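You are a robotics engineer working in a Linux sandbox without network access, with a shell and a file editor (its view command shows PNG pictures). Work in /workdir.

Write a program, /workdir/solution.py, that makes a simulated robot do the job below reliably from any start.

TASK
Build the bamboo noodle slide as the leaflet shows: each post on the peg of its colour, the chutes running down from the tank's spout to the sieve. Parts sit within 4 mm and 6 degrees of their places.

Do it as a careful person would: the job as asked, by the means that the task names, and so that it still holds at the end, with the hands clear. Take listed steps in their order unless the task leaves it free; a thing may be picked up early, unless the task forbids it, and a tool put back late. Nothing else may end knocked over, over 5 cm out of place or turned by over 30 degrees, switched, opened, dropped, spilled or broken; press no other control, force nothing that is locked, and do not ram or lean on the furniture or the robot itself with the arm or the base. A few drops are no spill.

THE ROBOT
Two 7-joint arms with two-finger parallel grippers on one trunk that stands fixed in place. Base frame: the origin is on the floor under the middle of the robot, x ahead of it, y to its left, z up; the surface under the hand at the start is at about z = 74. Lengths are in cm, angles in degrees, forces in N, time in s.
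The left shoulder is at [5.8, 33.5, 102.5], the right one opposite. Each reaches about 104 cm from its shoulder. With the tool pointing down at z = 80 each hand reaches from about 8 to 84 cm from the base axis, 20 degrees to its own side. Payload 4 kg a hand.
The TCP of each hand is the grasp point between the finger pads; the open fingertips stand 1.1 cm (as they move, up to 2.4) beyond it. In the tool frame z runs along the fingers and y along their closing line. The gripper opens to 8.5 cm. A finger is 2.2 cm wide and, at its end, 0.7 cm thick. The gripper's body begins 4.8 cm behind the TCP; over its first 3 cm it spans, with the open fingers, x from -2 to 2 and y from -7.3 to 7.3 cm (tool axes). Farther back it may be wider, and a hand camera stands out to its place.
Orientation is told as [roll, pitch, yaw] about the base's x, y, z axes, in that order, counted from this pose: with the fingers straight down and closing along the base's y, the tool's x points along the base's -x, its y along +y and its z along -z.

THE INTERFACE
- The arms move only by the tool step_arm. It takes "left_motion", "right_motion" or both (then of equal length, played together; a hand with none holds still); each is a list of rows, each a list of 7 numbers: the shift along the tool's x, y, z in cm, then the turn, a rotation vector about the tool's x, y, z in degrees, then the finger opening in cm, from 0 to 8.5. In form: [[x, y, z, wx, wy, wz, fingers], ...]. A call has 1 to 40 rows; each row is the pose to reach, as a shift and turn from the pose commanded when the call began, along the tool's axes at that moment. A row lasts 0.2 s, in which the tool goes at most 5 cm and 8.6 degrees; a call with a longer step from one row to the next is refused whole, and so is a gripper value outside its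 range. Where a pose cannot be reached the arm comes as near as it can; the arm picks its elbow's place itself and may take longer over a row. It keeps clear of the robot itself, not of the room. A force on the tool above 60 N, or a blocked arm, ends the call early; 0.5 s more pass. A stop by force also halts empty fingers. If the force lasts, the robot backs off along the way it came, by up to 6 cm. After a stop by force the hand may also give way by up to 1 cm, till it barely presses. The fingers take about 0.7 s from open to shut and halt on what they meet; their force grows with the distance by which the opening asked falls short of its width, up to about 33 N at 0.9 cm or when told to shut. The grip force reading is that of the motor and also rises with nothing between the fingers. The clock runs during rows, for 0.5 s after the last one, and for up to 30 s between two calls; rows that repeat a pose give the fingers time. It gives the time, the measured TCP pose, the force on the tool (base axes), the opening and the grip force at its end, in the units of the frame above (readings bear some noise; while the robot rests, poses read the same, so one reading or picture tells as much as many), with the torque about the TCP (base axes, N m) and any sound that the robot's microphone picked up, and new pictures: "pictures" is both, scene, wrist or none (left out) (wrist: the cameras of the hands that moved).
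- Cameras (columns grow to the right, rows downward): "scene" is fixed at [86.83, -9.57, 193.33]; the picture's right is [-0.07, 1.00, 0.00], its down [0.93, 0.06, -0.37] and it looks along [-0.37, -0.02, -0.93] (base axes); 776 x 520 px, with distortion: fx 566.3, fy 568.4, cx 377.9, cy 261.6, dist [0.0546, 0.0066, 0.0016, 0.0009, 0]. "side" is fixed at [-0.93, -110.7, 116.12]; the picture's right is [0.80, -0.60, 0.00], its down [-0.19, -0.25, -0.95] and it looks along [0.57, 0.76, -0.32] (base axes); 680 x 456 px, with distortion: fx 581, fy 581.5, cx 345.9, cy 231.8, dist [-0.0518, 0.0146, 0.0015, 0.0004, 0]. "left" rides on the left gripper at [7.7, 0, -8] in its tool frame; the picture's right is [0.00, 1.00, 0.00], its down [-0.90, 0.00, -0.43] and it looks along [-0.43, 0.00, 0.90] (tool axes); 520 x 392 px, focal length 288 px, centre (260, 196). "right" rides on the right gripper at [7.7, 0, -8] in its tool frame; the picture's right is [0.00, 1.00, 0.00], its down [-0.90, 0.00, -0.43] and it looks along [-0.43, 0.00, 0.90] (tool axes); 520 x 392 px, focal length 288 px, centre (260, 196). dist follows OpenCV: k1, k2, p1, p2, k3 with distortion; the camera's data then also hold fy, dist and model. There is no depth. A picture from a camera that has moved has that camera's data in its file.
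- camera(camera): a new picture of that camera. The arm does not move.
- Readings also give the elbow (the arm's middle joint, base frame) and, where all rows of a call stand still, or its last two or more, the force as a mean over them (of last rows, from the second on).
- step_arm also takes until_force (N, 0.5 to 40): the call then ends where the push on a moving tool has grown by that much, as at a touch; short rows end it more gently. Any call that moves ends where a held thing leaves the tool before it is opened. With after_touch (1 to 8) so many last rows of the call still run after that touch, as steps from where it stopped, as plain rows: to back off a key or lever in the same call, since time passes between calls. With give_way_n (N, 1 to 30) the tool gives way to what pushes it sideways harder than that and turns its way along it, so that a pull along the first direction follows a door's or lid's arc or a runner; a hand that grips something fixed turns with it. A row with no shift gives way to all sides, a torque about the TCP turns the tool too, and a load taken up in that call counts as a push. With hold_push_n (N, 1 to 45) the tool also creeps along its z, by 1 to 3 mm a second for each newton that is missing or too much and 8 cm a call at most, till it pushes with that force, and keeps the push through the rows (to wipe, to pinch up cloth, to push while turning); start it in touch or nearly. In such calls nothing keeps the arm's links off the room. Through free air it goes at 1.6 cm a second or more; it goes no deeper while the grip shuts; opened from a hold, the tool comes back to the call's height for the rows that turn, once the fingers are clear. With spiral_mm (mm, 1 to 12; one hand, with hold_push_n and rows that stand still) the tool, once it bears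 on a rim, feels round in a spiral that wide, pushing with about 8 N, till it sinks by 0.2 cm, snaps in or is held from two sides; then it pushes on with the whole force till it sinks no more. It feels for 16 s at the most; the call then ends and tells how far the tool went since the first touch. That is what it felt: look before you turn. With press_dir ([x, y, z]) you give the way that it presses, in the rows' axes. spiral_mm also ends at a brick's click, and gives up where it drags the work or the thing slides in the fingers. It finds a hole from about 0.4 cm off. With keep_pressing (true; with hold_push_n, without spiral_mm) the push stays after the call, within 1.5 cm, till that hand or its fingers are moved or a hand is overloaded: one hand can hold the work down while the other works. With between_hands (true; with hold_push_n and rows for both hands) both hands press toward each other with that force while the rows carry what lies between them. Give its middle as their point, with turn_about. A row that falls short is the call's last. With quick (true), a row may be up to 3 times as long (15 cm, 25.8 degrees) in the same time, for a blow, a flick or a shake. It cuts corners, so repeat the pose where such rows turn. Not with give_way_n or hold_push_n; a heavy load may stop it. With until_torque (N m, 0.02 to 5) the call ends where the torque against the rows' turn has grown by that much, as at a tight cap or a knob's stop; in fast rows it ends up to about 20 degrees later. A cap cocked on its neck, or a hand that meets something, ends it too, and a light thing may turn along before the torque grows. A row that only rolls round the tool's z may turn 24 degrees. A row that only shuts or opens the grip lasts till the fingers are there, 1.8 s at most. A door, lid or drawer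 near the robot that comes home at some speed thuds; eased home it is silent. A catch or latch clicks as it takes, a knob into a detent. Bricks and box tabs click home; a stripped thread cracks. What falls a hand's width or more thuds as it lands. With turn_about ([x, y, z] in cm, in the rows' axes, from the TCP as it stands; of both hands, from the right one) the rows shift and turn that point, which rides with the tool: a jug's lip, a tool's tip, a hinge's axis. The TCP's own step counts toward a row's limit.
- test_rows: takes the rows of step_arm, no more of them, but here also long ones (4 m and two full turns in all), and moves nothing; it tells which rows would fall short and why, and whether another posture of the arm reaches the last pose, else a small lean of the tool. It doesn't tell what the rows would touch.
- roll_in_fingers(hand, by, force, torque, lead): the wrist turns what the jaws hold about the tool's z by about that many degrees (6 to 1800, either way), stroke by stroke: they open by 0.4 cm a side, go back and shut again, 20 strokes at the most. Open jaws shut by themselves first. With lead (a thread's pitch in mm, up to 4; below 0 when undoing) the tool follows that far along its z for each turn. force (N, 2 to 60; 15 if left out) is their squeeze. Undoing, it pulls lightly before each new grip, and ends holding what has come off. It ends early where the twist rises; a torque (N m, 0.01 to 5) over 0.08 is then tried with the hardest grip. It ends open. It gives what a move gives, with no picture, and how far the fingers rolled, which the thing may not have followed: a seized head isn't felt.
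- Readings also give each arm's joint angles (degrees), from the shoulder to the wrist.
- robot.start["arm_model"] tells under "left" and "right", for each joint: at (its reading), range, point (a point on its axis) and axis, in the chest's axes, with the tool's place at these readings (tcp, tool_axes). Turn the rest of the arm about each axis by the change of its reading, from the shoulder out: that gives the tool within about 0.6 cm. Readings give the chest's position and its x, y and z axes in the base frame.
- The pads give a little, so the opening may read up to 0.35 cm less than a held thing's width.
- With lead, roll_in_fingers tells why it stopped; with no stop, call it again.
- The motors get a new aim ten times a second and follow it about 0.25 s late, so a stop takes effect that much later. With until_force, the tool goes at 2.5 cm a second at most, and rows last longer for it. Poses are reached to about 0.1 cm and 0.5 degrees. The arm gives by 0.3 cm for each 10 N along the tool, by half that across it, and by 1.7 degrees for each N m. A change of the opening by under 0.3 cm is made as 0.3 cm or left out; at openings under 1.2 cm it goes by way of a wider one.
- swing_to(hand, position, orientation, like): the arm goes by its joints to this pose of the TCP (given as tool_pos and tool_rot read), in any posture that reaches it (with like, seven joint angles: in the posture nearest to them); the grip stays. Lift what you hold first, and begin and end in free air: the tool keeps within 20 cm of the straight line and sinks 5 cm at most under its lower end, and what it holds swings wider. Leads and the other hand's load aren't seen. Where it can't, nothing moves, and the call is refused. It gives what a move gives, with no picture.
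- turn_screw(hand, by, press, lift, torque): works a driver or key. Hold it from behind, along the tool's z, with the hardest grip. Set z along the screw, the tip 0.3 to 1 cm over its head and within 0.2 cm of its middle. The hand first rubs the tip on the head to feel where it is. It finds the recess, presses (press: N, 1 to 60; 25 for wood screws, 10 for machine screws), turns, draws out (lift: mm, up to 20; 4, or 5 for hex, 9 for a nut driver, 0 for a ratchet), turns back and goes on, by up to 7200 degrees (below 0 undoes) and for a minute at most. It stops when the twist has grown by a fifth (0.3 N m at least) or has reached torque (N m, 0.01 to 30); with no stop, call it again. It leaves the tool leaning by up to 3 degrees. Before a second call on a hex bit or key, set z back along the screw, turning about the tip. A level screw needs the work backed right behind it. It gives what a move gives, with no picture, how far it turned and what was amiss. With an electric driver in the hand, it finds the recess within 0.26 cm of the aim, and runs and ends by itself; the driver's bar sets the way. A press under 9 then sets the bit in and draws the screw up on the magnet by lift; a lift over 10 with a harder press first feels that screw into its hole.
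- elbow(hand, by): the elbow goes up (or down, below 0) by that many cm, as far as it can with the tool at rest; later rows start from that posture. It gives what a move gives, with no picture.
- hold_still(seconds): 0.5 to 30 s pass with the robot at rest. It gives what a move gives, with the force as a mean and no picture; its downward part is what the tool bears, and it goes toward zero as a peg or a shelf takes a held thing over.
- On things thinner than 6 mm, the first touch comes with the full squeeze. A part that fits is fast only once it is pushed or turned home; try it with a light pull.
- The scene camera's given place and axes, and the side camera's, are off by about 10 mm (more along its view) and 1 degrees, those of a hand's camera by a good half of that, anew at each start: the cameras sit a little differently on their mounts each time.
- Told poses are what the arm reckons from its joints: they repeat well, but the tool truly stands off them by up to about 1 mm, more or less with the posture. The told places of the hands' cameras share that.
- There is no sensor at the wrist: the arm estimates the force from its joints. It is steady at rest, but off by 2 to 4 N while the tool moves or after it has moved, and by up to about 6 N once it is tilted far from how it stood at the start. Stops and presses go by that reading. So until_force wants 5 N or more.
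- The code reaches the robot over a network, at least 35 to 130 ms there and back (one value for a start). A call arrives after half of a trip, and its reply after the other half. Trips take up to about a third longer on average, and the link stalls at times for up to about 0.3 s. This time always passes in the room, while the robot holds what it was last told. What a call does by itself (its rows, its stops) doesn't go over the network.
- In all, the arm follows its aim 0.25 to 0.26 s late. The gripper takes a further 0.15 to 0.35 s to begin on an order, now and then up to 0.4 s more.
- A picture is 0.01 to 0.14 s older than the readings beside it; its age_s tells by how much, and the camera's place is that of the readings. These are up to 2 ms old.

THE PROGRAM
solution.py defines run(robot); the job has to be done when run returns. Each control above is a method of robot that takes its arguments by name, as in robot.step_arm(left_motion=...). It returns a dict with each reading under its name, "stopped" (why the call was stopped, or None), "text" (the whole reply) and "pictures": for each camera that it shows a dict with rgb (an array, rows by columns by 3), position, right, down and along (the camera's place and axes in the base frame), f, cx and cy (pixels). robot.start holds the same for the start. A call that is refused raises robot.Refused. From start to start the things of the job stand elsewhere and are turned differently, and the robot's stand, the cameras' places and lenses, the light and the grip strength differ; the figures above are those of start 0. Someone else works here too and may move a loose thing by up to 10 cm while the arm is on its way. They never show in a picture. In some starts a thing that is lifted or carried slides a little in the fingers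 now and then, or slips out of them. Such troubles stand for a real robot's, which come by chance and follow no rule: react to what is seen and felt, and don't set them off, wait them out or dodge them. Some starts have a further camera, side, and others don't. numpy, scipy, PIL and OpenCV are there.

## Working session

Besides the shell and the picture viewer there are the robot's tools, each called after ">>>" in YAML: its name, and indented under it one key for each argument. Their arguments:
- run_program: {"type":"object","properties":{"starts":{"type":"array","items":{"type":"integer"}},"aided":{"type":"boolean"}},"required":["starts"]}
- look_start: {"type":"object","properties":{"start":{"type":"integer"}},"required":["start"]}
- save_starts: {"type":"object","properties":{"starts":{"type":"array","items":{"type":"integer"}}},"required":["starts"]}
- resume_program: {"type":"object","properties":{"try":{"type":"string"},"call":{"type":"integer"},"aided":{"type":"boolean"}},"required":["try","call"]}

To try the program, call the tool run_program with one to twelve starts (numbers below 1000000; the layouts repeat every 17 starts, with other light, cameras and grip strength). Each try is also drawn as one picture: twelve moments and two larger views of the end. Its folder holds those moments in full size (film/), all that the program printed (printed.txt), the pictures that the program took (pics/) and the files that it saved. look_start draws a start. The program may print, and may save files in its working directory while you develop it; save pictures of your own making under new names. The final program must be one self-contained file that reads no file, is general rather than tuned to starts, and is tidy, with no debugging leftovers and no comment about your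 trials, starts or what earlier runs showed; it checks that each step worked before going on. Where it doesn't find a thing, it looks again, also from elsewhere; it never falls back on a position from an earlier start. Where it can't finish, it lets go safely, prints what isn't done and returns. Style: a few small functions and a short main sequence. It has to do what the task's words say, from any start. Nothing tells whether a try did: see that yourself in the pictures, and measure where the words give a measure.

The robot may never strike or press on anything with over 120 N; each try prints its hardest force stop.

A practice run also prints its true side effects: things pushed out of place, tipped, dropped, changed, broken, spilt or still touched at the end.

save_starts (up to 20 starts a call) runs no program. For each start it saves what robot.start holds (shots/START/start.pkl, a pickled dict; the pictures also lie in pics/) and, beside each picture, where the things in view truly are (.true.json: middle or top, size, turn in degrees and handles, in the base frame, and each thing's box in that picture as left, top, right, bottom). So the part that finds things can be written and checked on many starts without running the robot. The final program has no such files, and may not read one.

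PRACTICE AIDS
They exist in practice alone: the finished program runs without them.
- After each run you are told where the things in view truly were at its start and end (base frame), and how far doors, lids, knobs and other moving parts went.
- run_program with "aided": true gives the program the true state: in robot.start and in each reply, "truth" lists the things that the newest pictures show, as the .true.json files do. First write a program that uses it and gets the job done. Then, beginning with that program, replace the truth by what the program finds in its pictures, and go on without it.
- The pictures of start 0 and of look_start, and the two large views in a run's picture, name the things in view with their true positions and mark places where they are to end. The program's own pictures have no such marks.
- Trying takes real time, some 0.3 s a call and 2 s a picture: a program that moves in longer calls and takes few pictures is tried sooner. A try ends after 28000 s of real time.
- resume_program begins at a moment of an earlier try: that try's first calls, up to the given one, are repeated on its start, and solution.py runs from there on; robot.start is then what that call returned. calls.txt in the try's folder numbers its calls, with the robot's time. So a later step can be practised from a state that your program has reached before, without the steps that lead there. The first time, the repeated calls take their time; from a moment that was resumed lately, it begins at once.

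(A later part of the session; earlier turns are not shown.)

```bash
cd /workdir && grep -n "" runs/049_start86/log.txt | sed -n '/#63 /,/STEP 9/p' | cut -c1-190; grep -n "did not lift" -B1 runs/049_start8[69]/log.txt | cut -c1-200; grep "^171 " runs/049_start86/replies.txt | cut -c1-700;  grep "^82 " runs/049_start89/replies.txt | cut -c1-700; head -12 runs/049_start86/log.txt | cut -c1-200
```

```text
208:[209 504s] load #63 0.57 [ 0.   -0.02 -0.02 -0.84 -0.    0.24] 4.12 chute [ 33.72 -28.65  85.49] yaw 90.8 tilt 0.7 
209:[209 504s] site #64 0.33 [ 0.02 -0.03  0.   -0.   -0.    0.01] base [ 50.79 -24.89  75.71] yaw -89.4 tilt 0.0 
210:[209 504s] support #65 0.4 [ 0.01 -0.01 -0.   -0.   -0.   -0.  ] red post [ 41.81 -34.17  78.1 ] yaw -89.4 tilt 0.0 
211:[209 504s] support #66 0.38 [ 0.  0. -0.  0.  0.  0.] red post [ 41.65 -23.05  78.1 ] yaw -89.4 tilt 0.0 
212:[210 507s] travel right [ 41.58 -26.68  86.43] None [ 0.08 -0.04 -0.    0.29  0.41  0.12] [  7.2  31.3 -19.7 107.6  25.9  59.2  49.1]
213:[211 509s] touch True 0.03 [ 0.5 -0.3 -0.4] [ 0.    0.06  0.03 -0.22  0.16 -0.09]
214:[212 509s] load #67 0.54 [-0.11  0.01  0.   -0.04  0.23  0.03] 4.12 chute [ 41.58 -28.56  82.11] yaw 90.7 tilt 0.1 
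215:[212 509s] legs [-0.17  0.05  0.04 -0.14  0.05  0.04]
216:[215 513s] placed #68 8 0.42 [-0.13  0.05  0.   -0.    0.   -0.08] [-0.13  0.05  0.  ] chute [ 41.6  -28.56  82.07] yaw 90.8 tilt 0.0 
217:[215 513s] STEP 9
runs/049_start86/log.txt-157-[170 416s] grasp None 4.16 4.16 23.9 [ 0.12 -0.11  0.03  0.2   0.2   0.1 ]
runs/049_start86/log.txt:158:[171 417s] TROUBLE 8 the chute did not lift
--
runs/049_start89/log.txt-79-[81 223s] grasp None 1.07 1.05 22.1 [ 0.03 -0.02 -0.09  0.4   0.13 -0.05]
runs/049_start89/log.txt:80:[82 224s] TROUBLE 3 the sieve did not lift
171 step_arm {'right_motion': (5, [-0.01, 0.01, -4.0, -0.0, -0.0, 0.0, 2.96])} time_s: 417.1 | left_tool_pos: [42.02, 62.05, 107.78] | left_tool_rot: [0.3, -0.1, 179.9] | left_contact_force: [0.1, -0.1, -0.3] | left_torque: [0.02, 0.11, -0.01] | left_gripper_width: 8.51 | left_grip_force: 0.0 | left_joint angles: [-29.4, 21.1, 15.0, 74.9, -5.6, 84.9, 44.1] | left_elbow: [18.98, 41.0, 141.71] | right_tool_pos: [47.21, -52.47, 83.73] | right_tool_rot: [0.3, -0.3, -90.1] | right_contact_force: [-0.5, 0.1, -2.1] | right_torque: [0.0, -0.32, -0.07] | right_gripper_width: 2.97 | right_grip_force: 0.1 | right_joint angles: [-37.1, 35.6, -17.5, 101.5, 14.6, 44.7, 102.1] | right_elbow: [25.11, -48.1,
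82 step_arm {'right_motion': (5, [0.08, -0.89, -3.9, -0.0, -0.0, -0.0, 0.0])} time_s: 223.9 | left_tool_pos: [41.95, 62.07, 107.81] | left_tool_rot: [0.2, -0.1, -179.8] | left_contact_force: [0.5, -1.2, -0.5] | left_torque: [0.39, 0.25, 0.12] | left_gripper_width: 8.53 | left_grip_force: 0.0 | left_joint angles: [-28.1, 21.1, 17.0, 75.0, -6.1, 85.0, 44.4] | left_elbow: [19.19, 40.72, 141.71] | right_tool_pos: [34.58, -60.79, 82.64] | right_tool_rot: [-12.7, 1.1, 179.7] | right_contact_force: [-0.1, -1.3, -1.7] | right_torque: [0.15, -0.01, -0.05] | right_gripper_width: 0.0 | right_grip_force: 17.9 | right_joint angles: [-54.8, 35.4, -5.2, 104.6, -7.9, 49.4, 55.8] | right_elbow: [19.59, -53.2
[1 6s] travel left [ 42.  62. 108.] None [ 0.01 -0.04 -0.02  0.   -0.1  -0.  ] [-58.7  23.9 -31.5  73.5  12.2  86.   28.6]
[2 11s] travel right [ 48.   -10.6  107.41] None [ 0.02  0.02  0.02 -0.    0.29 -0.13] [ -3.9  22.4 -35.7  79.4   1.1  75.2  61.1]
[4 13s] travel right [ 62.   -30.6  107.41] None [ 0.06  0.02  0.03 -0.1  -0.29  0.13] [-17.7  39.2 -30.4  51.2   5.   92.4  83.6]
[6 16s] travel right [ 40.   -47.6  107.41] None [ 0.04 -0.01 -0.05  0.3   0.1   0.12] [-55.9  15.3 -30.5  87.1  -4.3  85.3 116.4]
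[8 19s] travel right [ 55.   -59.6  107.41] None [-0.06 -0.08  0.06  0.1  -0.1   0.08] [-43.5  44.7 -27.5  39.8   6.7 104.2 113.5]
[10 25s] travel right [ 42.   -68.4  107.41] None [-0.07  0.08 -0.03 -0.4   0.19 -0.25] [-27.5  20.5  16.5  78.    3.9  73.2 -48. ]
[12 28s] travel right [ 62.   -46.4  107.41] None [ 0.04  0.02  0.22  0.   -0.    0.2 ] [ -0.4  36.3  13.5  52.5   5.4  89.4 -79. ]
[14 30s] travel right [ 44.   -28.4  107.41] None [ 0.05  0.05 -0.08  0.   -0.1  -0.28] [  22.9   12.1    7.3   89.1   11.7   82.8 -107.3]
[16 34s] travel right [ 42. -62. 108.] None [ 0.07 -0.01 -0.1   0.3  -0.1   0.3 ] [-57.9  23.4 -30.2  73.8  11.8  85.7  28.7]
[17 38s] travel left [ 62.    29.6  107.41] None [-0.05  0.01  0.02  0.   -0.19  0.05] [-23.8  44.3 -53.4  50.6  21.2  94.2  73.8]
[20 43s] travel left [ 42.    17.6  107.41] None [-0.02  0.06  0.11  0.    0.29 -0.07] [-22.   12.  -42.5  93.   -4.8  73.2  71.6]
[22 46s] travel left [ 55.     0.6  107.41] None [-0.04  0.01  0.06 -0.2  -0.1  -0.08] [ 11.3  38.5 -36.7  54.3  11.6  84.2  49.9]
```

```bash
cd /workdir && sh dev/mk.sh final && awk 'length>120' solution.py | wc -l; grep -n "DEV\|note(\|snap(\|checkpoint\|open(\|pickle" solution.py; cat src/a_geometry.py src/c_sight.py | grep -v '# DEV$'
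```

```text
2004 solution.py
0
"""Builds the bamboo noodle slide of the leaflet.

The hand cameras are calibrated on the base, every part is found by fitting its model to the pictures, and each
part is measured again before it is gripped, in the fingers, and once it is in its place. Units: cm, degrees, N.
"""
import itertools
from collections import Counter, namedtuple
from contextlib import suppress
from functools import cached_property, lru_cache, partial
from operator import itemgetter

import cv2
import numpy as np
from numpy.linalg import inv, norm
from scipy import ndimage
from scipy.optimize import least_squares
from scipy.spatial import cKDTree
from scipy.spatial.transform import Rotation

# ---------------------------------------------------------------- frames

UP = np.array([0.0, 0.0, 1.0])
SAME = np.eye(4)


def frame(rotation=np.eye(3), place=(0, 0, 0)):
    T = np.eye(4)
    T[:3, :3], T[:3, 3] = rotation, place
    return T


def shift(x=0.0, y=0.0, z=0.0):
    return frame(place=(x, y, z))


def turn(x=0.0, y=0.0, z=0.0):
    """A turn given as a rotation vector."""
    return frame(cv2.Rodrigues(np.radians([x, y, z], dtype=float))[0])


def turn_of(T):
    return Rotation.from_matrix(T[:3, :3]).as_rotvec(degrees=True)


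def moved(T, points):
    return np.asarray(points, float) @ T[:3, :3].T + T[:3, 3]


def unit(v):
    return v / np.maximum(norm(v, axis=-1, keepdims=True), 1e-9)


def angle(a, b):
    return np.degrees(np.arccos(np.clip(unit(np.asarray(a, float)) @ unit(np.asarray(b, float)), -1, 1)))


def heading(v):
    return np.degrees(np.arctan2(v[1], v[0]))


def nudged(T, step, about=(0, 0, 0)):
    """T shifted by step[:3] and turned by step[3:] (outer axes) about one of its own points."""
    pivot = moved(T, about)
    return shift(*(pivot + step[:3])) @ turn(*step[3:]) @ shift(*-pivot) @ T


def spaced(length, step):
    """Fractions of a length, evenly spread about a step apart."""
    count = max(1, int(np.ceil(length / step)))
    return (np.arange(count) + 0.5) / count


# ---------------------------------------------------------------- solids

GREEN, PALE, WOOD, BOARD, COPPER, BROWN, RED, YELLOW, BLUE, WHITE, GREY, BLACK, CHINA, EDGE = range(1, 15)
FACE = 16  # added to a paint to tell two neighbouring faces of one colour apart


class Box:
    def __init__(self, T, size, paint):
        self.T, self.back, self.half, self.paints = T, inv(T), np.array(size) / 2, [paint]
        self.centre, self.radius = T[:3, 3], norm(self.half)

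    def hit(self, eye, rays):
        """Depth and paint where rays (in the solid's frame) first meet it."""
        rays = np.where(np.abs(rays) < 1e-9, 1e-9, rays)
        middle, reach = -eye / rays, self.half / np.abs(rays)
        enter, leave = (middle - reach).max(1), (middle + reach).min(1)
        return np.where((enter < leave) & (enter > 0), enter, np.inf), np.full(len(rays), self.paints[0])

    def edges(self, eye, step):
        """Points on the lines that may show as edges from the eye, and the lines' directions."""
        points, along = [], []
        for axis, a, b in itertools.product(range(3), (-1, 1), (-1, 1)):
            s = 2 * spaced(2 * self.half[axis], step) - 1
            points.append(np.roll(np.c_[s, a + 0 * s, b + 0 * s], axis, 1) * self.half)
            along.append(np.tile(np.eye(3)[axis], (len(s), 1)))
        return np.vstack(points), np.vstack(along)

    def skin(self, step):
        grid = np.meshgrid(*[np.linspace(-1, 1, int(2 * h / step) + 2) for h in self.half])
        points = np.stack(grid, -1).reshape(-1, 3)
        return points[np.abs(points).max(1) == 1] * self.half


class Lathe:
    """A profile of (radius, height, paint of the next stretch) spun about z; a half one keeps only x > 0.

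    The profile runs outward along the bottom, up the outside and inward along the top.
    """

    def __init__(self, T, profile, half=False):
        self.T, self.back, self.is_half = T, inv(T), half
        self.corners = np.array([p[:2] for p in profile], float)
        self.paints = np.array([p[2] for p in profile[:-1]])
        self.start, self.run = self.corners[:-1], np.diff(self.corners, axis=0)
        self.a, self.b = unit(self.run)[:, 1], -unit(self.run)[:, 0]
        self.c = self.a * self.start[:, 0] + self.b * self.start[:, 1]
        middle = (self.corners[:, 1].min() + self.corners[:, 1].max()) / 2
        self.centre, self.radius = moved(T, (0, 0, middle)), norm(self.corners - (0, middle), axis=1).max()

    def hit(self, eye, rays):
        a, b, (x, y, z) = self.a, self.b, rays.T[:, :, None]
        k = self.c - b * eye[2]
        A = a * a * (x * x + y * y) - (b * z) ** 2
        B = a * a * (eye[0] * x + eye[1] * y) + k * b * z
        C = a * a * (eye[0] ** 2 + eye[1] ** 2) - k * k
        with np.errstate(all="ignore"):
            t = np.where(a == 0, k / np.minimum(b * z, -1e-9), (-B - np.sign(a) * np.sqrt(B * B - A * C)) / A)
            r = np.hypot(eye[0] + t * x, eye[1] + t * y) - self.start[:, 0]
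            h = eye[2] + t * z - self.start[:, 1]
            s = (r * self.run[:, 0] + h * self.run[:, 1]) / (self.run ** 2).sum(1)
            good = (t > 0) & (s >= 0) & (s <= 1) & (np.abs(a * r + b * h) < 1e-3)
            if self.is_half:
                good &= eye[0] + t * x > 0
        t = np.where(good, t, np.inf)
        return t.min(1), self.paints[t.argmin(1)]

    def circle(self, r, z, step):
        w = 2 * np.pi * spaced(2 * np.pi * r, step)
        return np.c_[r * np.cos(w), r * np.sin(w), z + 0 * w], np.c_[-np.sin(w), np.cos(w), 0 * w]

    def edges(self, eye, step):
        lines = [self.circle(r, z, step) for r, z in np.unique(self.corners, axis=0) if r > 0]
        for start, run, a, b, c in zip(self.start, self.run, self.a, self.b, self.c):
            lean, reach = c - b * eye[2], a * np.hypot(eye[0], eye[1])
            for side in (-1, 1) if abs(lean) < abs(reach) else ():
                w = np.arctan2(eye[1], eye[0]) + side * np.arccos(lean / reach)
                plane = np.array([[np.cos(w), np.sin(w), 0], [0, 0, 1]])
                s = spaced(norm(run), step)[:, None]
                lines.append(((start + s * run) @ plane, unit(run @ plane) + 0 * s))
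        points, along = (np.vstack(column) for column in zip(*lines))
        keep = (points[:, 0] > 0) | (not self.is_half)
        return points[keep], along[keep]

    def skin(self, step):
        rings = [start + s * run for start, run in zip(self.start, self.run)
                 for s in np.linspace(0, 1, int(norm(run) / step) + 2)[:-1]] + [self.corners[-1]]
        points = np.vstack([self.circle(r, z, step)[0] for r, z in rings])
        return points[(points[:, 0] > 0) | (not self.is_half)]


class Shape:
    """Solids joined rigidly; it rests at certain tilts, spins change nothing and lookalike moves change little."""

    def __init__(self, name, solids, rests=((0, 0),), spins=(SAME,), grips=(), lookalikes=(), step=0.4):
        self.name, self.solids, self.spins, self.grips = name, solids, np.array(spins), grips
        self.lookalikes, self.paints = lookalikes, list({p % FACE for s in solids for p in s.paints} - {BLACK})
        self.skin = np.vstack([moved(s.T, s.skin(step)) for s in solids])
        self.centre = (self.skin.min(0) + self.skin.max(0)) / 2
        self.radius = norm(self.skin - self.centre, axis=1).max() + 0.1
        self.rests = [self.grounded(turn(*tilt)) for tilt in rests]
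        self.is_round = len(spins) > 2

    def grounded(self, T):
        """The pose T moved so that the shape stands on the origin."""
        return shift(*-moved(T, self.centre)[:2], -moved(T, self.skin)[:, 2].min()) @ T


class Thing:
    """A shape at a pose."""

    def __init__(self, shape, T):
        self.shape, self.T = shape, T

    @property
    def centre(self):
        return moved(self.T, self.shape.centre)

    @property
    def skin(self):
        return moved(self.T, self.shape.skin)

    def after(self, change):
        return Thing(self.shape, change @ self.T)

    def edges(self, eye, step):
        points, along, own_eye = [], [], moved(inv(self.T), eye)
        for solid in self.shape.solids:
            T = self.T @ solid.T
            own_points, own_along = solid.edges(moved(solid.back, own_eye), step)
            points.append(moved(T, own_points))
            along.append(own_along @ T[:3, :3].T)
        return np.vstack(points), np.vstack(along)


def passing(eye, rays, ball):
    """Which rays pass through the ball that holds a shape or solid."""
    to = ball.centre - eye
    return np.flatnonzero(to @ to - (rays @ to) ** 2 < ball.radius ** 2)


def cast(things, eye, rays):
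    """Depth, paint and index of the thing that each unit ray meets first (inf, 0, -1 where it meets none)."""
    depth, paint, owner = np.full(len(rays), np.inf), np.zeros(len(rays), int), np.full(len(rays), -1)
    for index, thing in enumerate(things):
        own_eye, own_rays = (eye - thing.T[:3, 3]) @ thing.T[:3, :3], rays @ thing.T[:3, :3]
        near = passing(own_eye, own_rays, thing.shape)
        for solid in thing.shape.solids if len(near) else ():
            some = near[passing(own_eye, own_rays[near], solid)]
            if len(some):
                t, p = solid.hit(moved(solid.back, own_eye), own_rays[some] @ solid.back[:3, :3].T)
                first = t < depth[some]
                depth[some[first]], paint[some[first]], owner[some[first]] = t[first], p[first], index
    return depth, paint, owner


# ---------------------------------------------------------------- pictures

# For each paint: hue, saturation, spread along and across the hue, log brightness and its spread, contrast with
# the surroundings and its spread, and how common the paint is.
COLOURS = np.array([
    (76, 0.43, 0.10, 0.060, 4.50, 0.45, -0.05, 0.35, 1.0),
    (46, 0.28, 0.07, 0.022, 5.10, 0.45, 0.25, 0.35, 1.0),
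    (34, 0.38, 0.08, 0.022, 4.85, 0.40, 0.00, 0.25, 1.0),
    (24, 0.41, 0.06, 0.018, 5.20, 0.22, 0.00, 0.12, 3.0),
    (23, 0.60, 0.08, 0.035, 4.70, 0.40, 0.10, 0.35, 0.3),
    (22, 0.26, 0.08, 0.020, 4.65, 0.30, -0.20, 0.30, 3.0),
    (5, 0.56, 0.08, 0.040, 4.90, 0.45, 0.00, 0.30, 0.3),
    (45, 0.60, 0.08, 0.028, 4.90, 0.45, 0.10, 0.30, 0.3),
    (226, 0.40, 0.12, 0.050, 4.70, 0.50, -0.10, 0.35, 0.3),
    (30, 0.03, 0.05, 0.025, 5.25, 0.35, 0.35, 0.25, 1.0),
    (30, 0.01, 0.05, 0.030, 4.95, 0.30, 0.00, 0.12, 3.0),
    (30, 0.05, 0.12, 0.060, 3.70, 0.55, -0.20, 0.45, 2.0)])
CELL, BORDER = 0.5, 50
gripper_of = lru_cache(64)(make_gripper)


def features(rgb):
    """Two opponent colour axes, log brightness and contrast for each pixel."""
    r, g, b = np.moveaxis(rgb, -1, 0)
    top = rgb.max(-1) + 8
    around = cv2.medianBlur(np.clip(top[::2, ::2], 0, 255).astype("u1"), 15)
    around = cv2.resize(around, top.shape[::-1]).astype("f4")
    return (r - (g + b) / 2) / top, 0.866 * (g - b) / top, np.log(top), np.log(top / around)


def paint_odds(rgb):
    """How likely each paint is at each pixel, from 0 to 255."""
    a, b, light, contrast = features(rgb)
    odds = [np.full_like(a, 2e-3)]
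    for hue, saturation, along, across, bright, bright_by, lift, lift_by, share in COLOURS.astype("f4"):
        cos, sin = np.cos(np.radians(hue)), np.sin(np.radians(hue))
        off = (((a * cos + b * sin - saturation) / along) ** 2 + ((b * cos - a * sin) / across) ** 2
               + ((light - bright) / bright_by) ** 2 + ((contrast - lift) / lift_by) ** 2)
        odds.append(share / (along * across * bright_by * lift_by) * (1 + off / 8) ** -6)
    odds = np.array(odds) / sum(odds)
    odds[WOOD] += 0.4 * odds[PALE]
    odds[PALE] += 0.8 * odds[WHITE] * (light > 5.45)
    slope = np.hypot(*np.gradient(light)) + np.hypot(*np.gradient(a)) + np.hypot(*np.gradient(b))
    edge = cv2.dilate(slope ** 4 / (slope ** 4 + 0.04 ** 4), np.ones((3, 3)))
    return (255 * np.array([*odds, odds[WHITE] + odds[GREY], edge]).clip(0, 1)).astype("u1")


def grey_of(pictures):
    """The colour that grey has in a camera's pictures."""
    pixels = np.vstack([rgb[::4, ::4].reshape(-1, 3) for rgb in pictures]).astype(float)
    pixels = pixels[(pixels.min(1) > 85) & (pixels.max(1) < 245)]
    tints, grey = pixels / pixels.mean(1, keepdims=True), np.ones(3)
    for reach in (0.16, 0.12, 0.08, 0.08):
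        grey = np.median(tints[norm(tints - grey, axis=1) < reach], axis=0)
    return grey


class View:
    """A picture from a hand's camera."""

    def __init__(self, hand, picture):
        axes = Rotation.from_matrix(np.c_[picture["right"], picture["down"], picture["along"]])
        self.hand, self.told, self.raw = hand, frame(axes.as_matrix(), picture["position"]), picture["rgb"]
        self.focal, self.middle = picture["f"], np.array([picture["cx"], picture["cy"]]) - 0.5
        self.size = np.array(self.raw.shape[1::-1])
        self.gripper = Thing(gripper_of(round(min(hand.read("gripper_width"), 8.5), 1)), hand.pose)

    @property
    def T(self):
        return self.told @ self.hand.mount

    @cached_property
    def rgb(self):
        return cv2.GaussianBlur((self.raw / self.hand.grey).astype("f4"), (0, 0), 0.7)

    @cached_property
    def odds(self):
        return paint_odds(self.rgb)

    def project(self, points):
        """Pixels and depths of points; those behind the camera land outside the picture."""
        own = (points - self.T[:3, 3]) @ self.T[:3, :3]
        depth = np.maximum(own[..., 2:], 1e-3)
        return own[..., :2] / depth * self.focal + self.middle, depth[..., 0]

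    def inside(self, spots, margin=2):
        return ((spots > margin) & (spots < self.size - 1 - margin)).all(-1)

    def rays(self, spots):
        return unit(np.c_[(spots - self.middle) / self.focal, np.ones(len(spots))]) @ self.T[:3, :3].T

    def cast(self, things, spots):
        """What the pixels should show; the camera's own gripper is the last owner."""
        return cast([*things, self.gripper], self.T[:3, 3], self.rays(spots))

    def chance(self, paints, spots):
        column, row = np.moveaxis(np.clip(np.rint(spots), 0, self.size - 1).astype(int), -1, 0)
        return self.odds[paints % FACE, row, column] / 255

    def flattened(self, image, plane, cells, beyond=0):
        """An image of this view laid on a grid of cells along a frame's x (rows) and y (columns)."""
        lens = np.array([[self.focal, 0, self.middle[0]], [0, self.focal, self.middle[1]], [0, 0, 1]])
        warp = lens @ (inv(self.T) @ plane)[:3, [1, 0, 3]] * (CELL, CELL, 1)
        return cv2.warpPerspective(image, warp, cells[::-1], borderValue=beyond,
                                   flags=cv2.WARP_INVERSE_MAP | cv2.INTER_NEAREST)

    def faces(self, thing):
        spot, depth = self.project(thing.centre)
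        return depth > 2 and self.inside(spot, -0.7 * self.focal * thing.shape.radius / depth)


# ---------------------------------------------------------------- fitting a model to pictures

Outline = namedtuple("Outline", "view points along paints worth")
TRIALS = np.random.default_rng(0).normal(size=(400, 6)) * np.linspace(0, 1, 400)[:, None] ** 0.3


def across(view, points, along):
    """The pixels of edge points and the edges' normals there."""
    spots = view.project(points)[0]
    return spots, unit(view.project(points + 0.01 * along)[0] - spots) @ [[0, -1], [1, 0]]


def outline(view, things, others):
    """The edges of things that a view should show, with the paints on their two sides."""
    eye = view.T[:3, 3]
    ranges = [norm(t.centre - eye) for t in things]
    edges = [t.edges(eye, (3 + t.shape.radius / 6) * np.clip(far / 28, 0.4, 1) * far / view.focal)
             for t, far in zip(things, ranges)]
    points, along = (np.vstack(column) for column in zip(*edges))
    seen = view.inside(view.project(points)[0], 4)
    points, along = points[seen], along[seen]
    spots, normals = across(view, points, along)
    sides = view.cast([*things, *others], np.vstack([spots - 0.2 * normals, spots + 0.2 * normals]))
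    depth, paint, owner = (values.reshape(2, -1) for values in sides)
    keep = ((paint[0] != paint[1]) | (owner[0] != owner[1])) & (owner < len(things) + len(others)).all(0)
    keep &= (depth.min(0) > norm(points - eye, axis=1) - 0.6) & ((owner >= 0) & (owner < len(things))).any(0)
    paints, normals = paint[:, keep] % FACE, normals[keep]
    alike = ((normals @ normals[::5].T) ** 16).sum(1) / (len(normals) / 5 + 1)
    worth = np.where(paints[0] == paints[1], 0.5, 1) * (0.3 / np.maximum(alike, 0.12)) ** 0.8
    return Outline(view, points[keep], along[keep], paints, worth)


def crossings(line, spots, normals, reach):
    """For each edge point: the three offsets along its normal that look most like that edge, and how much so."""
    offsets = np.arange(-reach - 1, reach + 1.1, 0.5)
    probe = spots[:, None] + offsets[:, None] * normals[:, None]
    beside = 1.2 * (normals @ [[0, -1], [1, 0]])[:, None]
    rgb = sum(cv2.remap(line.view.rgb, (probe + k * beside).astype("f4"), None, cv2.INTER_CUBIC,
                        borderMode=cv2.BORDER_REPLICATE) for k in (-1, 0, 1)) / 3
    slope = norm(rgb[:, 2:] - rgb[:, :-2], axis=2)
    before, here, after, probe = slope[:, :-2], slope[:, 1:-1], slope[:, 2:], probe[:, 2:-2]
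    likeness = ((here >= before) & (here > after)) * here ** 2 / (here ** 2 + 8 ** 2)
    for sign, own, other in ((-1, *line.paints), (1, *line.paints[::-1])):
        chance = line.view.chance(np.where(own > 0, own, other)[:, None], probe + sign * 1.6 * normals[:, None])
        likeness = likeness * (0.3 + 0.7 * np.sqrt(np.where(own[:, None] > 0, chance, 1 - chance)))
    exact = offsets[2:-2] + 0.25 * (before - after) / np.minimum(before - 2 * here + after, -1e-6)
    best = np.argsort(-likeness, axis=1)[:, :3]
    return np.take_along_axis(exact, best, 1), np.take_along_axis(likeness, best, 1)


def evidence_of(line, change, axes, reach):
    """How the edge points' offsets follow a small motion along and about the axes, and where their edges may be."""
    view, points = line.view, moved(change, line.points)
    spots, normals = across(view, points, line.along @ change[:3, :3].T)
    depth = view.project(points)[1][:, None]
    pull = np.c_[normals * view.focal, -((spots - view.middle) * normals).sum(1)] / depth @ view.T[:3, :3].T
    gain = np.c_[pull @ axes[:3, :3], np.radians(np.cross(points - axes[:3, 3], pull)) @ axes[:3, :3]]
    pixels = int(np.clip(2.5 * np.percentile(norm(gain * reach, axis=1), 80), 3, 40))
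    return gain, *crossings(line, spots, normals, pixels), line.worth


def agreement(gain, offsets, likeness, step, blur):
    """How well each edge candidate agrees with a motion."""
    return likeness * np.exp(-0.5 * ((offsets - (step @ gain.T)[..., None]) / blur) ** 2)


def fit(things, views, others, spread, axes=None):
    """The motion that lays the things' edges on those in the views, and the share of edges that then match.

    The spread says how far the things may be off, along and about the axes (the room's, at their centre).
    """
    axes = shift(*things[0].centre) if axes is None else axes
    spread, total, change, match = np.array(spread, float), np.zeros(6), SAME, 0.0
    for stage in range(3):
        if stage < 2:
            placed, drawn = [thing.after(change) for thing in things], change
            lines = [outline(view, shown, others) for view in views if (shown := list(filter(view.faces, placed)))]
            lines = [line for line in lines if len(line.points) > 5]
            if sum(len(line.points) for line in lines) < 15:
                return SAME, 0.0
        here = change @ axes
        found = [evidence_of(line, change @ inv(drawn), here, spread * (1, 0.2, 0)[stage]) for line in lines]
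        gain, offsets, likeness, worth = (np.concatenate(column) for column in zip(*found))
        step, blur = np.zeros(6), (2.5, 1.5, 0.8)[stage]
        if stage == 0:
            few = slice(None, None, len(gain) // 300 + 1)
            blur = max(1.5, 0.35 * np.median(norm(gain * spread, axis=1)))
            scores = agreement(gain[few], offsets[few], likeness[few], TRIALS * spread, blur).max(2) @ worth[few]
            step = TRIALS[np.argmax(scores * (1 - 0.01 * (TRIALS ** 2).sum(1)))] * spread
        for blur in np.geomspace(blur, 0.8, 8):
            fits = agreement(gain, offsets, likeness, step, blur) + 1e-9
            target = (fits * offsets).sum(1) / fits.sum(1)
            weight = worth * fits.sum(1) / (fits.sum(1) + 0.15) / max(blur, 1.5) ** 2
            step = np.linalg.solve((gain.T * weight) @ gain + np.diag(spread ** -2),
                                   gain.T @ (weight * target) - total / spread ** 2)
        total += step
        change = here @ shift(*step[:3]) @ turn(*step[3:]) @ inv(axes)
        match = np.average(agreement(gain, offsets, likeness, step, 1.0).max(1), weights=worth)
    return change, match


def colour_match(thing, views, others):
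    """How well the pixels that a thing should cover have its colours; small patches count almost as large ones."""
    sums, counts = np.full(FACE, 1.5), np.full(FACE, 4.0)
    for view in filter(lambda view: view.faces(thing), views):
        spots = view.project(thing.skin[::len(thing.shape.skin) // 400 + 1])[0]
        spots = 0.92 * spots + 0.08 * spots.mean(0)
        spots = spots[view.inside(spots)]
        _, paint, owner = view.cast([thing, *others], spots)
        paint, spots = paint[owner == 0] % FACE, spots[owner == 0]
        sums += np.bincount(paint, np.sqrt(view.chance(paint, spots)), FACE)
        counts += np.bincount(paint, minlength=FACE)
    return np.average((sums / counts)[thing.shape.paints], weights=counts[thing.shape.paints] ** 0.25)


def colour_lead(thing, rival, views, others):
    """How much better a thing explains the colours than a rival pose of it does, at the pixels where they differ."""
    leads, skins = [np.zeros(30)], np.vstack([thing.skin, rival.skin])
    for view in filter(lambda view: view.faces(thing), views):
        spots = np.unique(np.rint(view.project(skins)[0] / 3), axis=0) * 3
        spots = spots[view.inside(spots)]
        paints = np.array([view.cast([each, *others], spots)[1] % FACE for each in (thing, rival)])
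        own, other = np.where(paints > 0, np.sqrt(view.chance(paints, spots)), 0.3)
        leads.append((own - other)[paints[0] != paints[1]])
    return np.concatenate(leads).mean()


# ---------------------------------------------------------------- searching the table


@lru_cache
def template(shape, rest):
    """Groups of points that show from above on a resting shape, each with its paint and its weight."""
    thing, rng, seen = Thing(shape, shape.rests[rest]), np.random.default_rng(1), []
    aims = thing.centre + rng.uniform(-1, 1, (5, 4000, 3)) * (shape.radius + 1.5)
    eyes = thing.centre + 90 * unit(np.array([(0, 0, 2), (1, 0, 2), (-1, 0, 2), (0, 1, 2), (0, -1, 2)]))
    for eye, rays in zip(eyes, unit(aims - eyes[:, None])):
        depth, paint, _ = cast([thing], eye, rays)
        seen.append(np.c_[eye + rays * np.minimum(depth, 200)[:, None], paint % FACE][paint % FACE % BLACK > 0])
    seen = rng.permutation(np.vstack(seen))
    counts = np.bincount(seen[:, 3].astype(int))
    groups = [(paint, seen[seen[:, 3] == paint][:50, :3], counts[paint] ** 0.3 / (counts ** 0.3).sum())
              for paint in np.flatnonzero(counts)]
    rims = rng.permutation(thing.edges(eyes[0], 0.3)[0])
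    rims = rims[cast([thing], eyes[0], unit(rims - eyes[0]))[0] > norm(rims - eyes[0], axis=1) - 0.2][:50]
    gap = cKDTree(thing.skin[:, :2]).query(aims[0, :, :2])[0]
    around = np.c_[aims[0, (gap > 0.7) & (gap < 1.5), :2][:40], np.full(40, np.median(rims[:, 2]))]
    return groups + [(EDGE, rims, 0.6), (EDGE, around, -0.3), (counts.argmax(), around, -0.3)]


class Evidence:
    """How much of each paint the views show at the points of a grid, where known things leave them open."""

    def __init__(self, views, known, low, high):
        self.corner = np.array(low) - BORDER * CELL
        self.cells = tuple(((np.array(high) - low) / CELL).astype(int) + 2 * BORDER)
        self.views, self.floors, self.layers = views, [], {}
        for view in views:
            spots = np.stack(np.meshgrid(*[np.arange(1, n, 3.0) for n in view.size]), -1)
            depth, _, owner = view.cast(known, spots.reshape(-1, 2))
            height = view.T[2, 3] + view.rays(spots.reshape(-1, 2))[:, 2] * np.minimum(depth, 500)
            covers = np.array([bool(thing.shape.grips) for thing in known] + [True, False])
            floor = np.where(covers[owner], 999, np.where(owner < 0, 0, height)).reshape(spots.shape[:2])
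            self.floors.append(cv2.resize(cv2.dilate(floor.astype("f4"), np.ones((2, 2))), tuple(view.size),
                                          interpolation=cv2.INTER_NEAREST))

    def layer(self, paint, z):
        """The mean chance of a paint at a height; paint 0 gives which views see each point."""
        if (paint, z) not in self.layers:
            grid = shift(*self.corner, z), self.cells
            if paint == 0:
                layer = np.array([v.flattened(f, *grid, 999) < z + 1.5 for v, f in zip(self.views, self.floors)])
            else:
                shown = np.sqrt(np.array([v.flattened(v.odds[paint], *grid) for v in self.views], "f4") / 255)
                layer = (shown * self.layer(0, z)).sum(0) / (self.layer(0, z).sum(0, dtype="f4") + 0.3)
            self.layers[paint, z] = layer
        return self.layers[paint, z]

    def table(self):
        """The near right and far left corners of the grey top."""
        grey = self.layer(CHINA, TABLE_TOP)[BORDER:-BORDER, BORDER:-BORDER] > 0.6
        right, left = np.flatnonzero(grey[28:96].mean(0) > 0.5)[[0, -1]]
        near = np.argmax(grey[:, right:left].mean(1) > 0.5)
        return self.corner + CELL * (BORDER + np.array([(near, right), (len(grey), left)]))

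    def candidates(self, shape, rest, height, count):
        """The poses in which a shape resting at a height best explains the colours."""
        upright = shape.is_round and abs(shape.rests[rest][2, 2]) > 0.99
        yaws = 360 * spaced(360, 360 if upright else min(15, 60 / shape.radius))
        rows, columns = np.array(self.cells) - 2 * BORDER
        scores = np.zeros((len(yaws), rows, columns), "f4")
        for (paint, points, weight), (score, yaw) in itertools.product(template(shape, rest), zip(scores, yaws)):
            cells = np.rint(moved(shift(z=height) @ turn(z=yaw), points) / CELL).astype(int) + (BORDER, BORDER, 0)
            total = np.zeros_like(score)
            for row, column, level in cells:
                total += self.layer(paint, level * CELL)[row:row + rows, column:column + columns]
            score += weight / len(points) * total
        peaks = np.argwhere(scores == ndimage.maximum_filter(scores, (3, 7, 7), mode=("wrap", "nearest", "nearest")))
        peaks = peaks[np.argsort(-scores[tuple(peaks.T)])[:count]]
        return [shift(*self.corner + CELL * (peak[1:] + BORDER), height) @ turn(z=yaws[peak[0]]) @ shape.rests[rest]
                for peak in peaks]
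```

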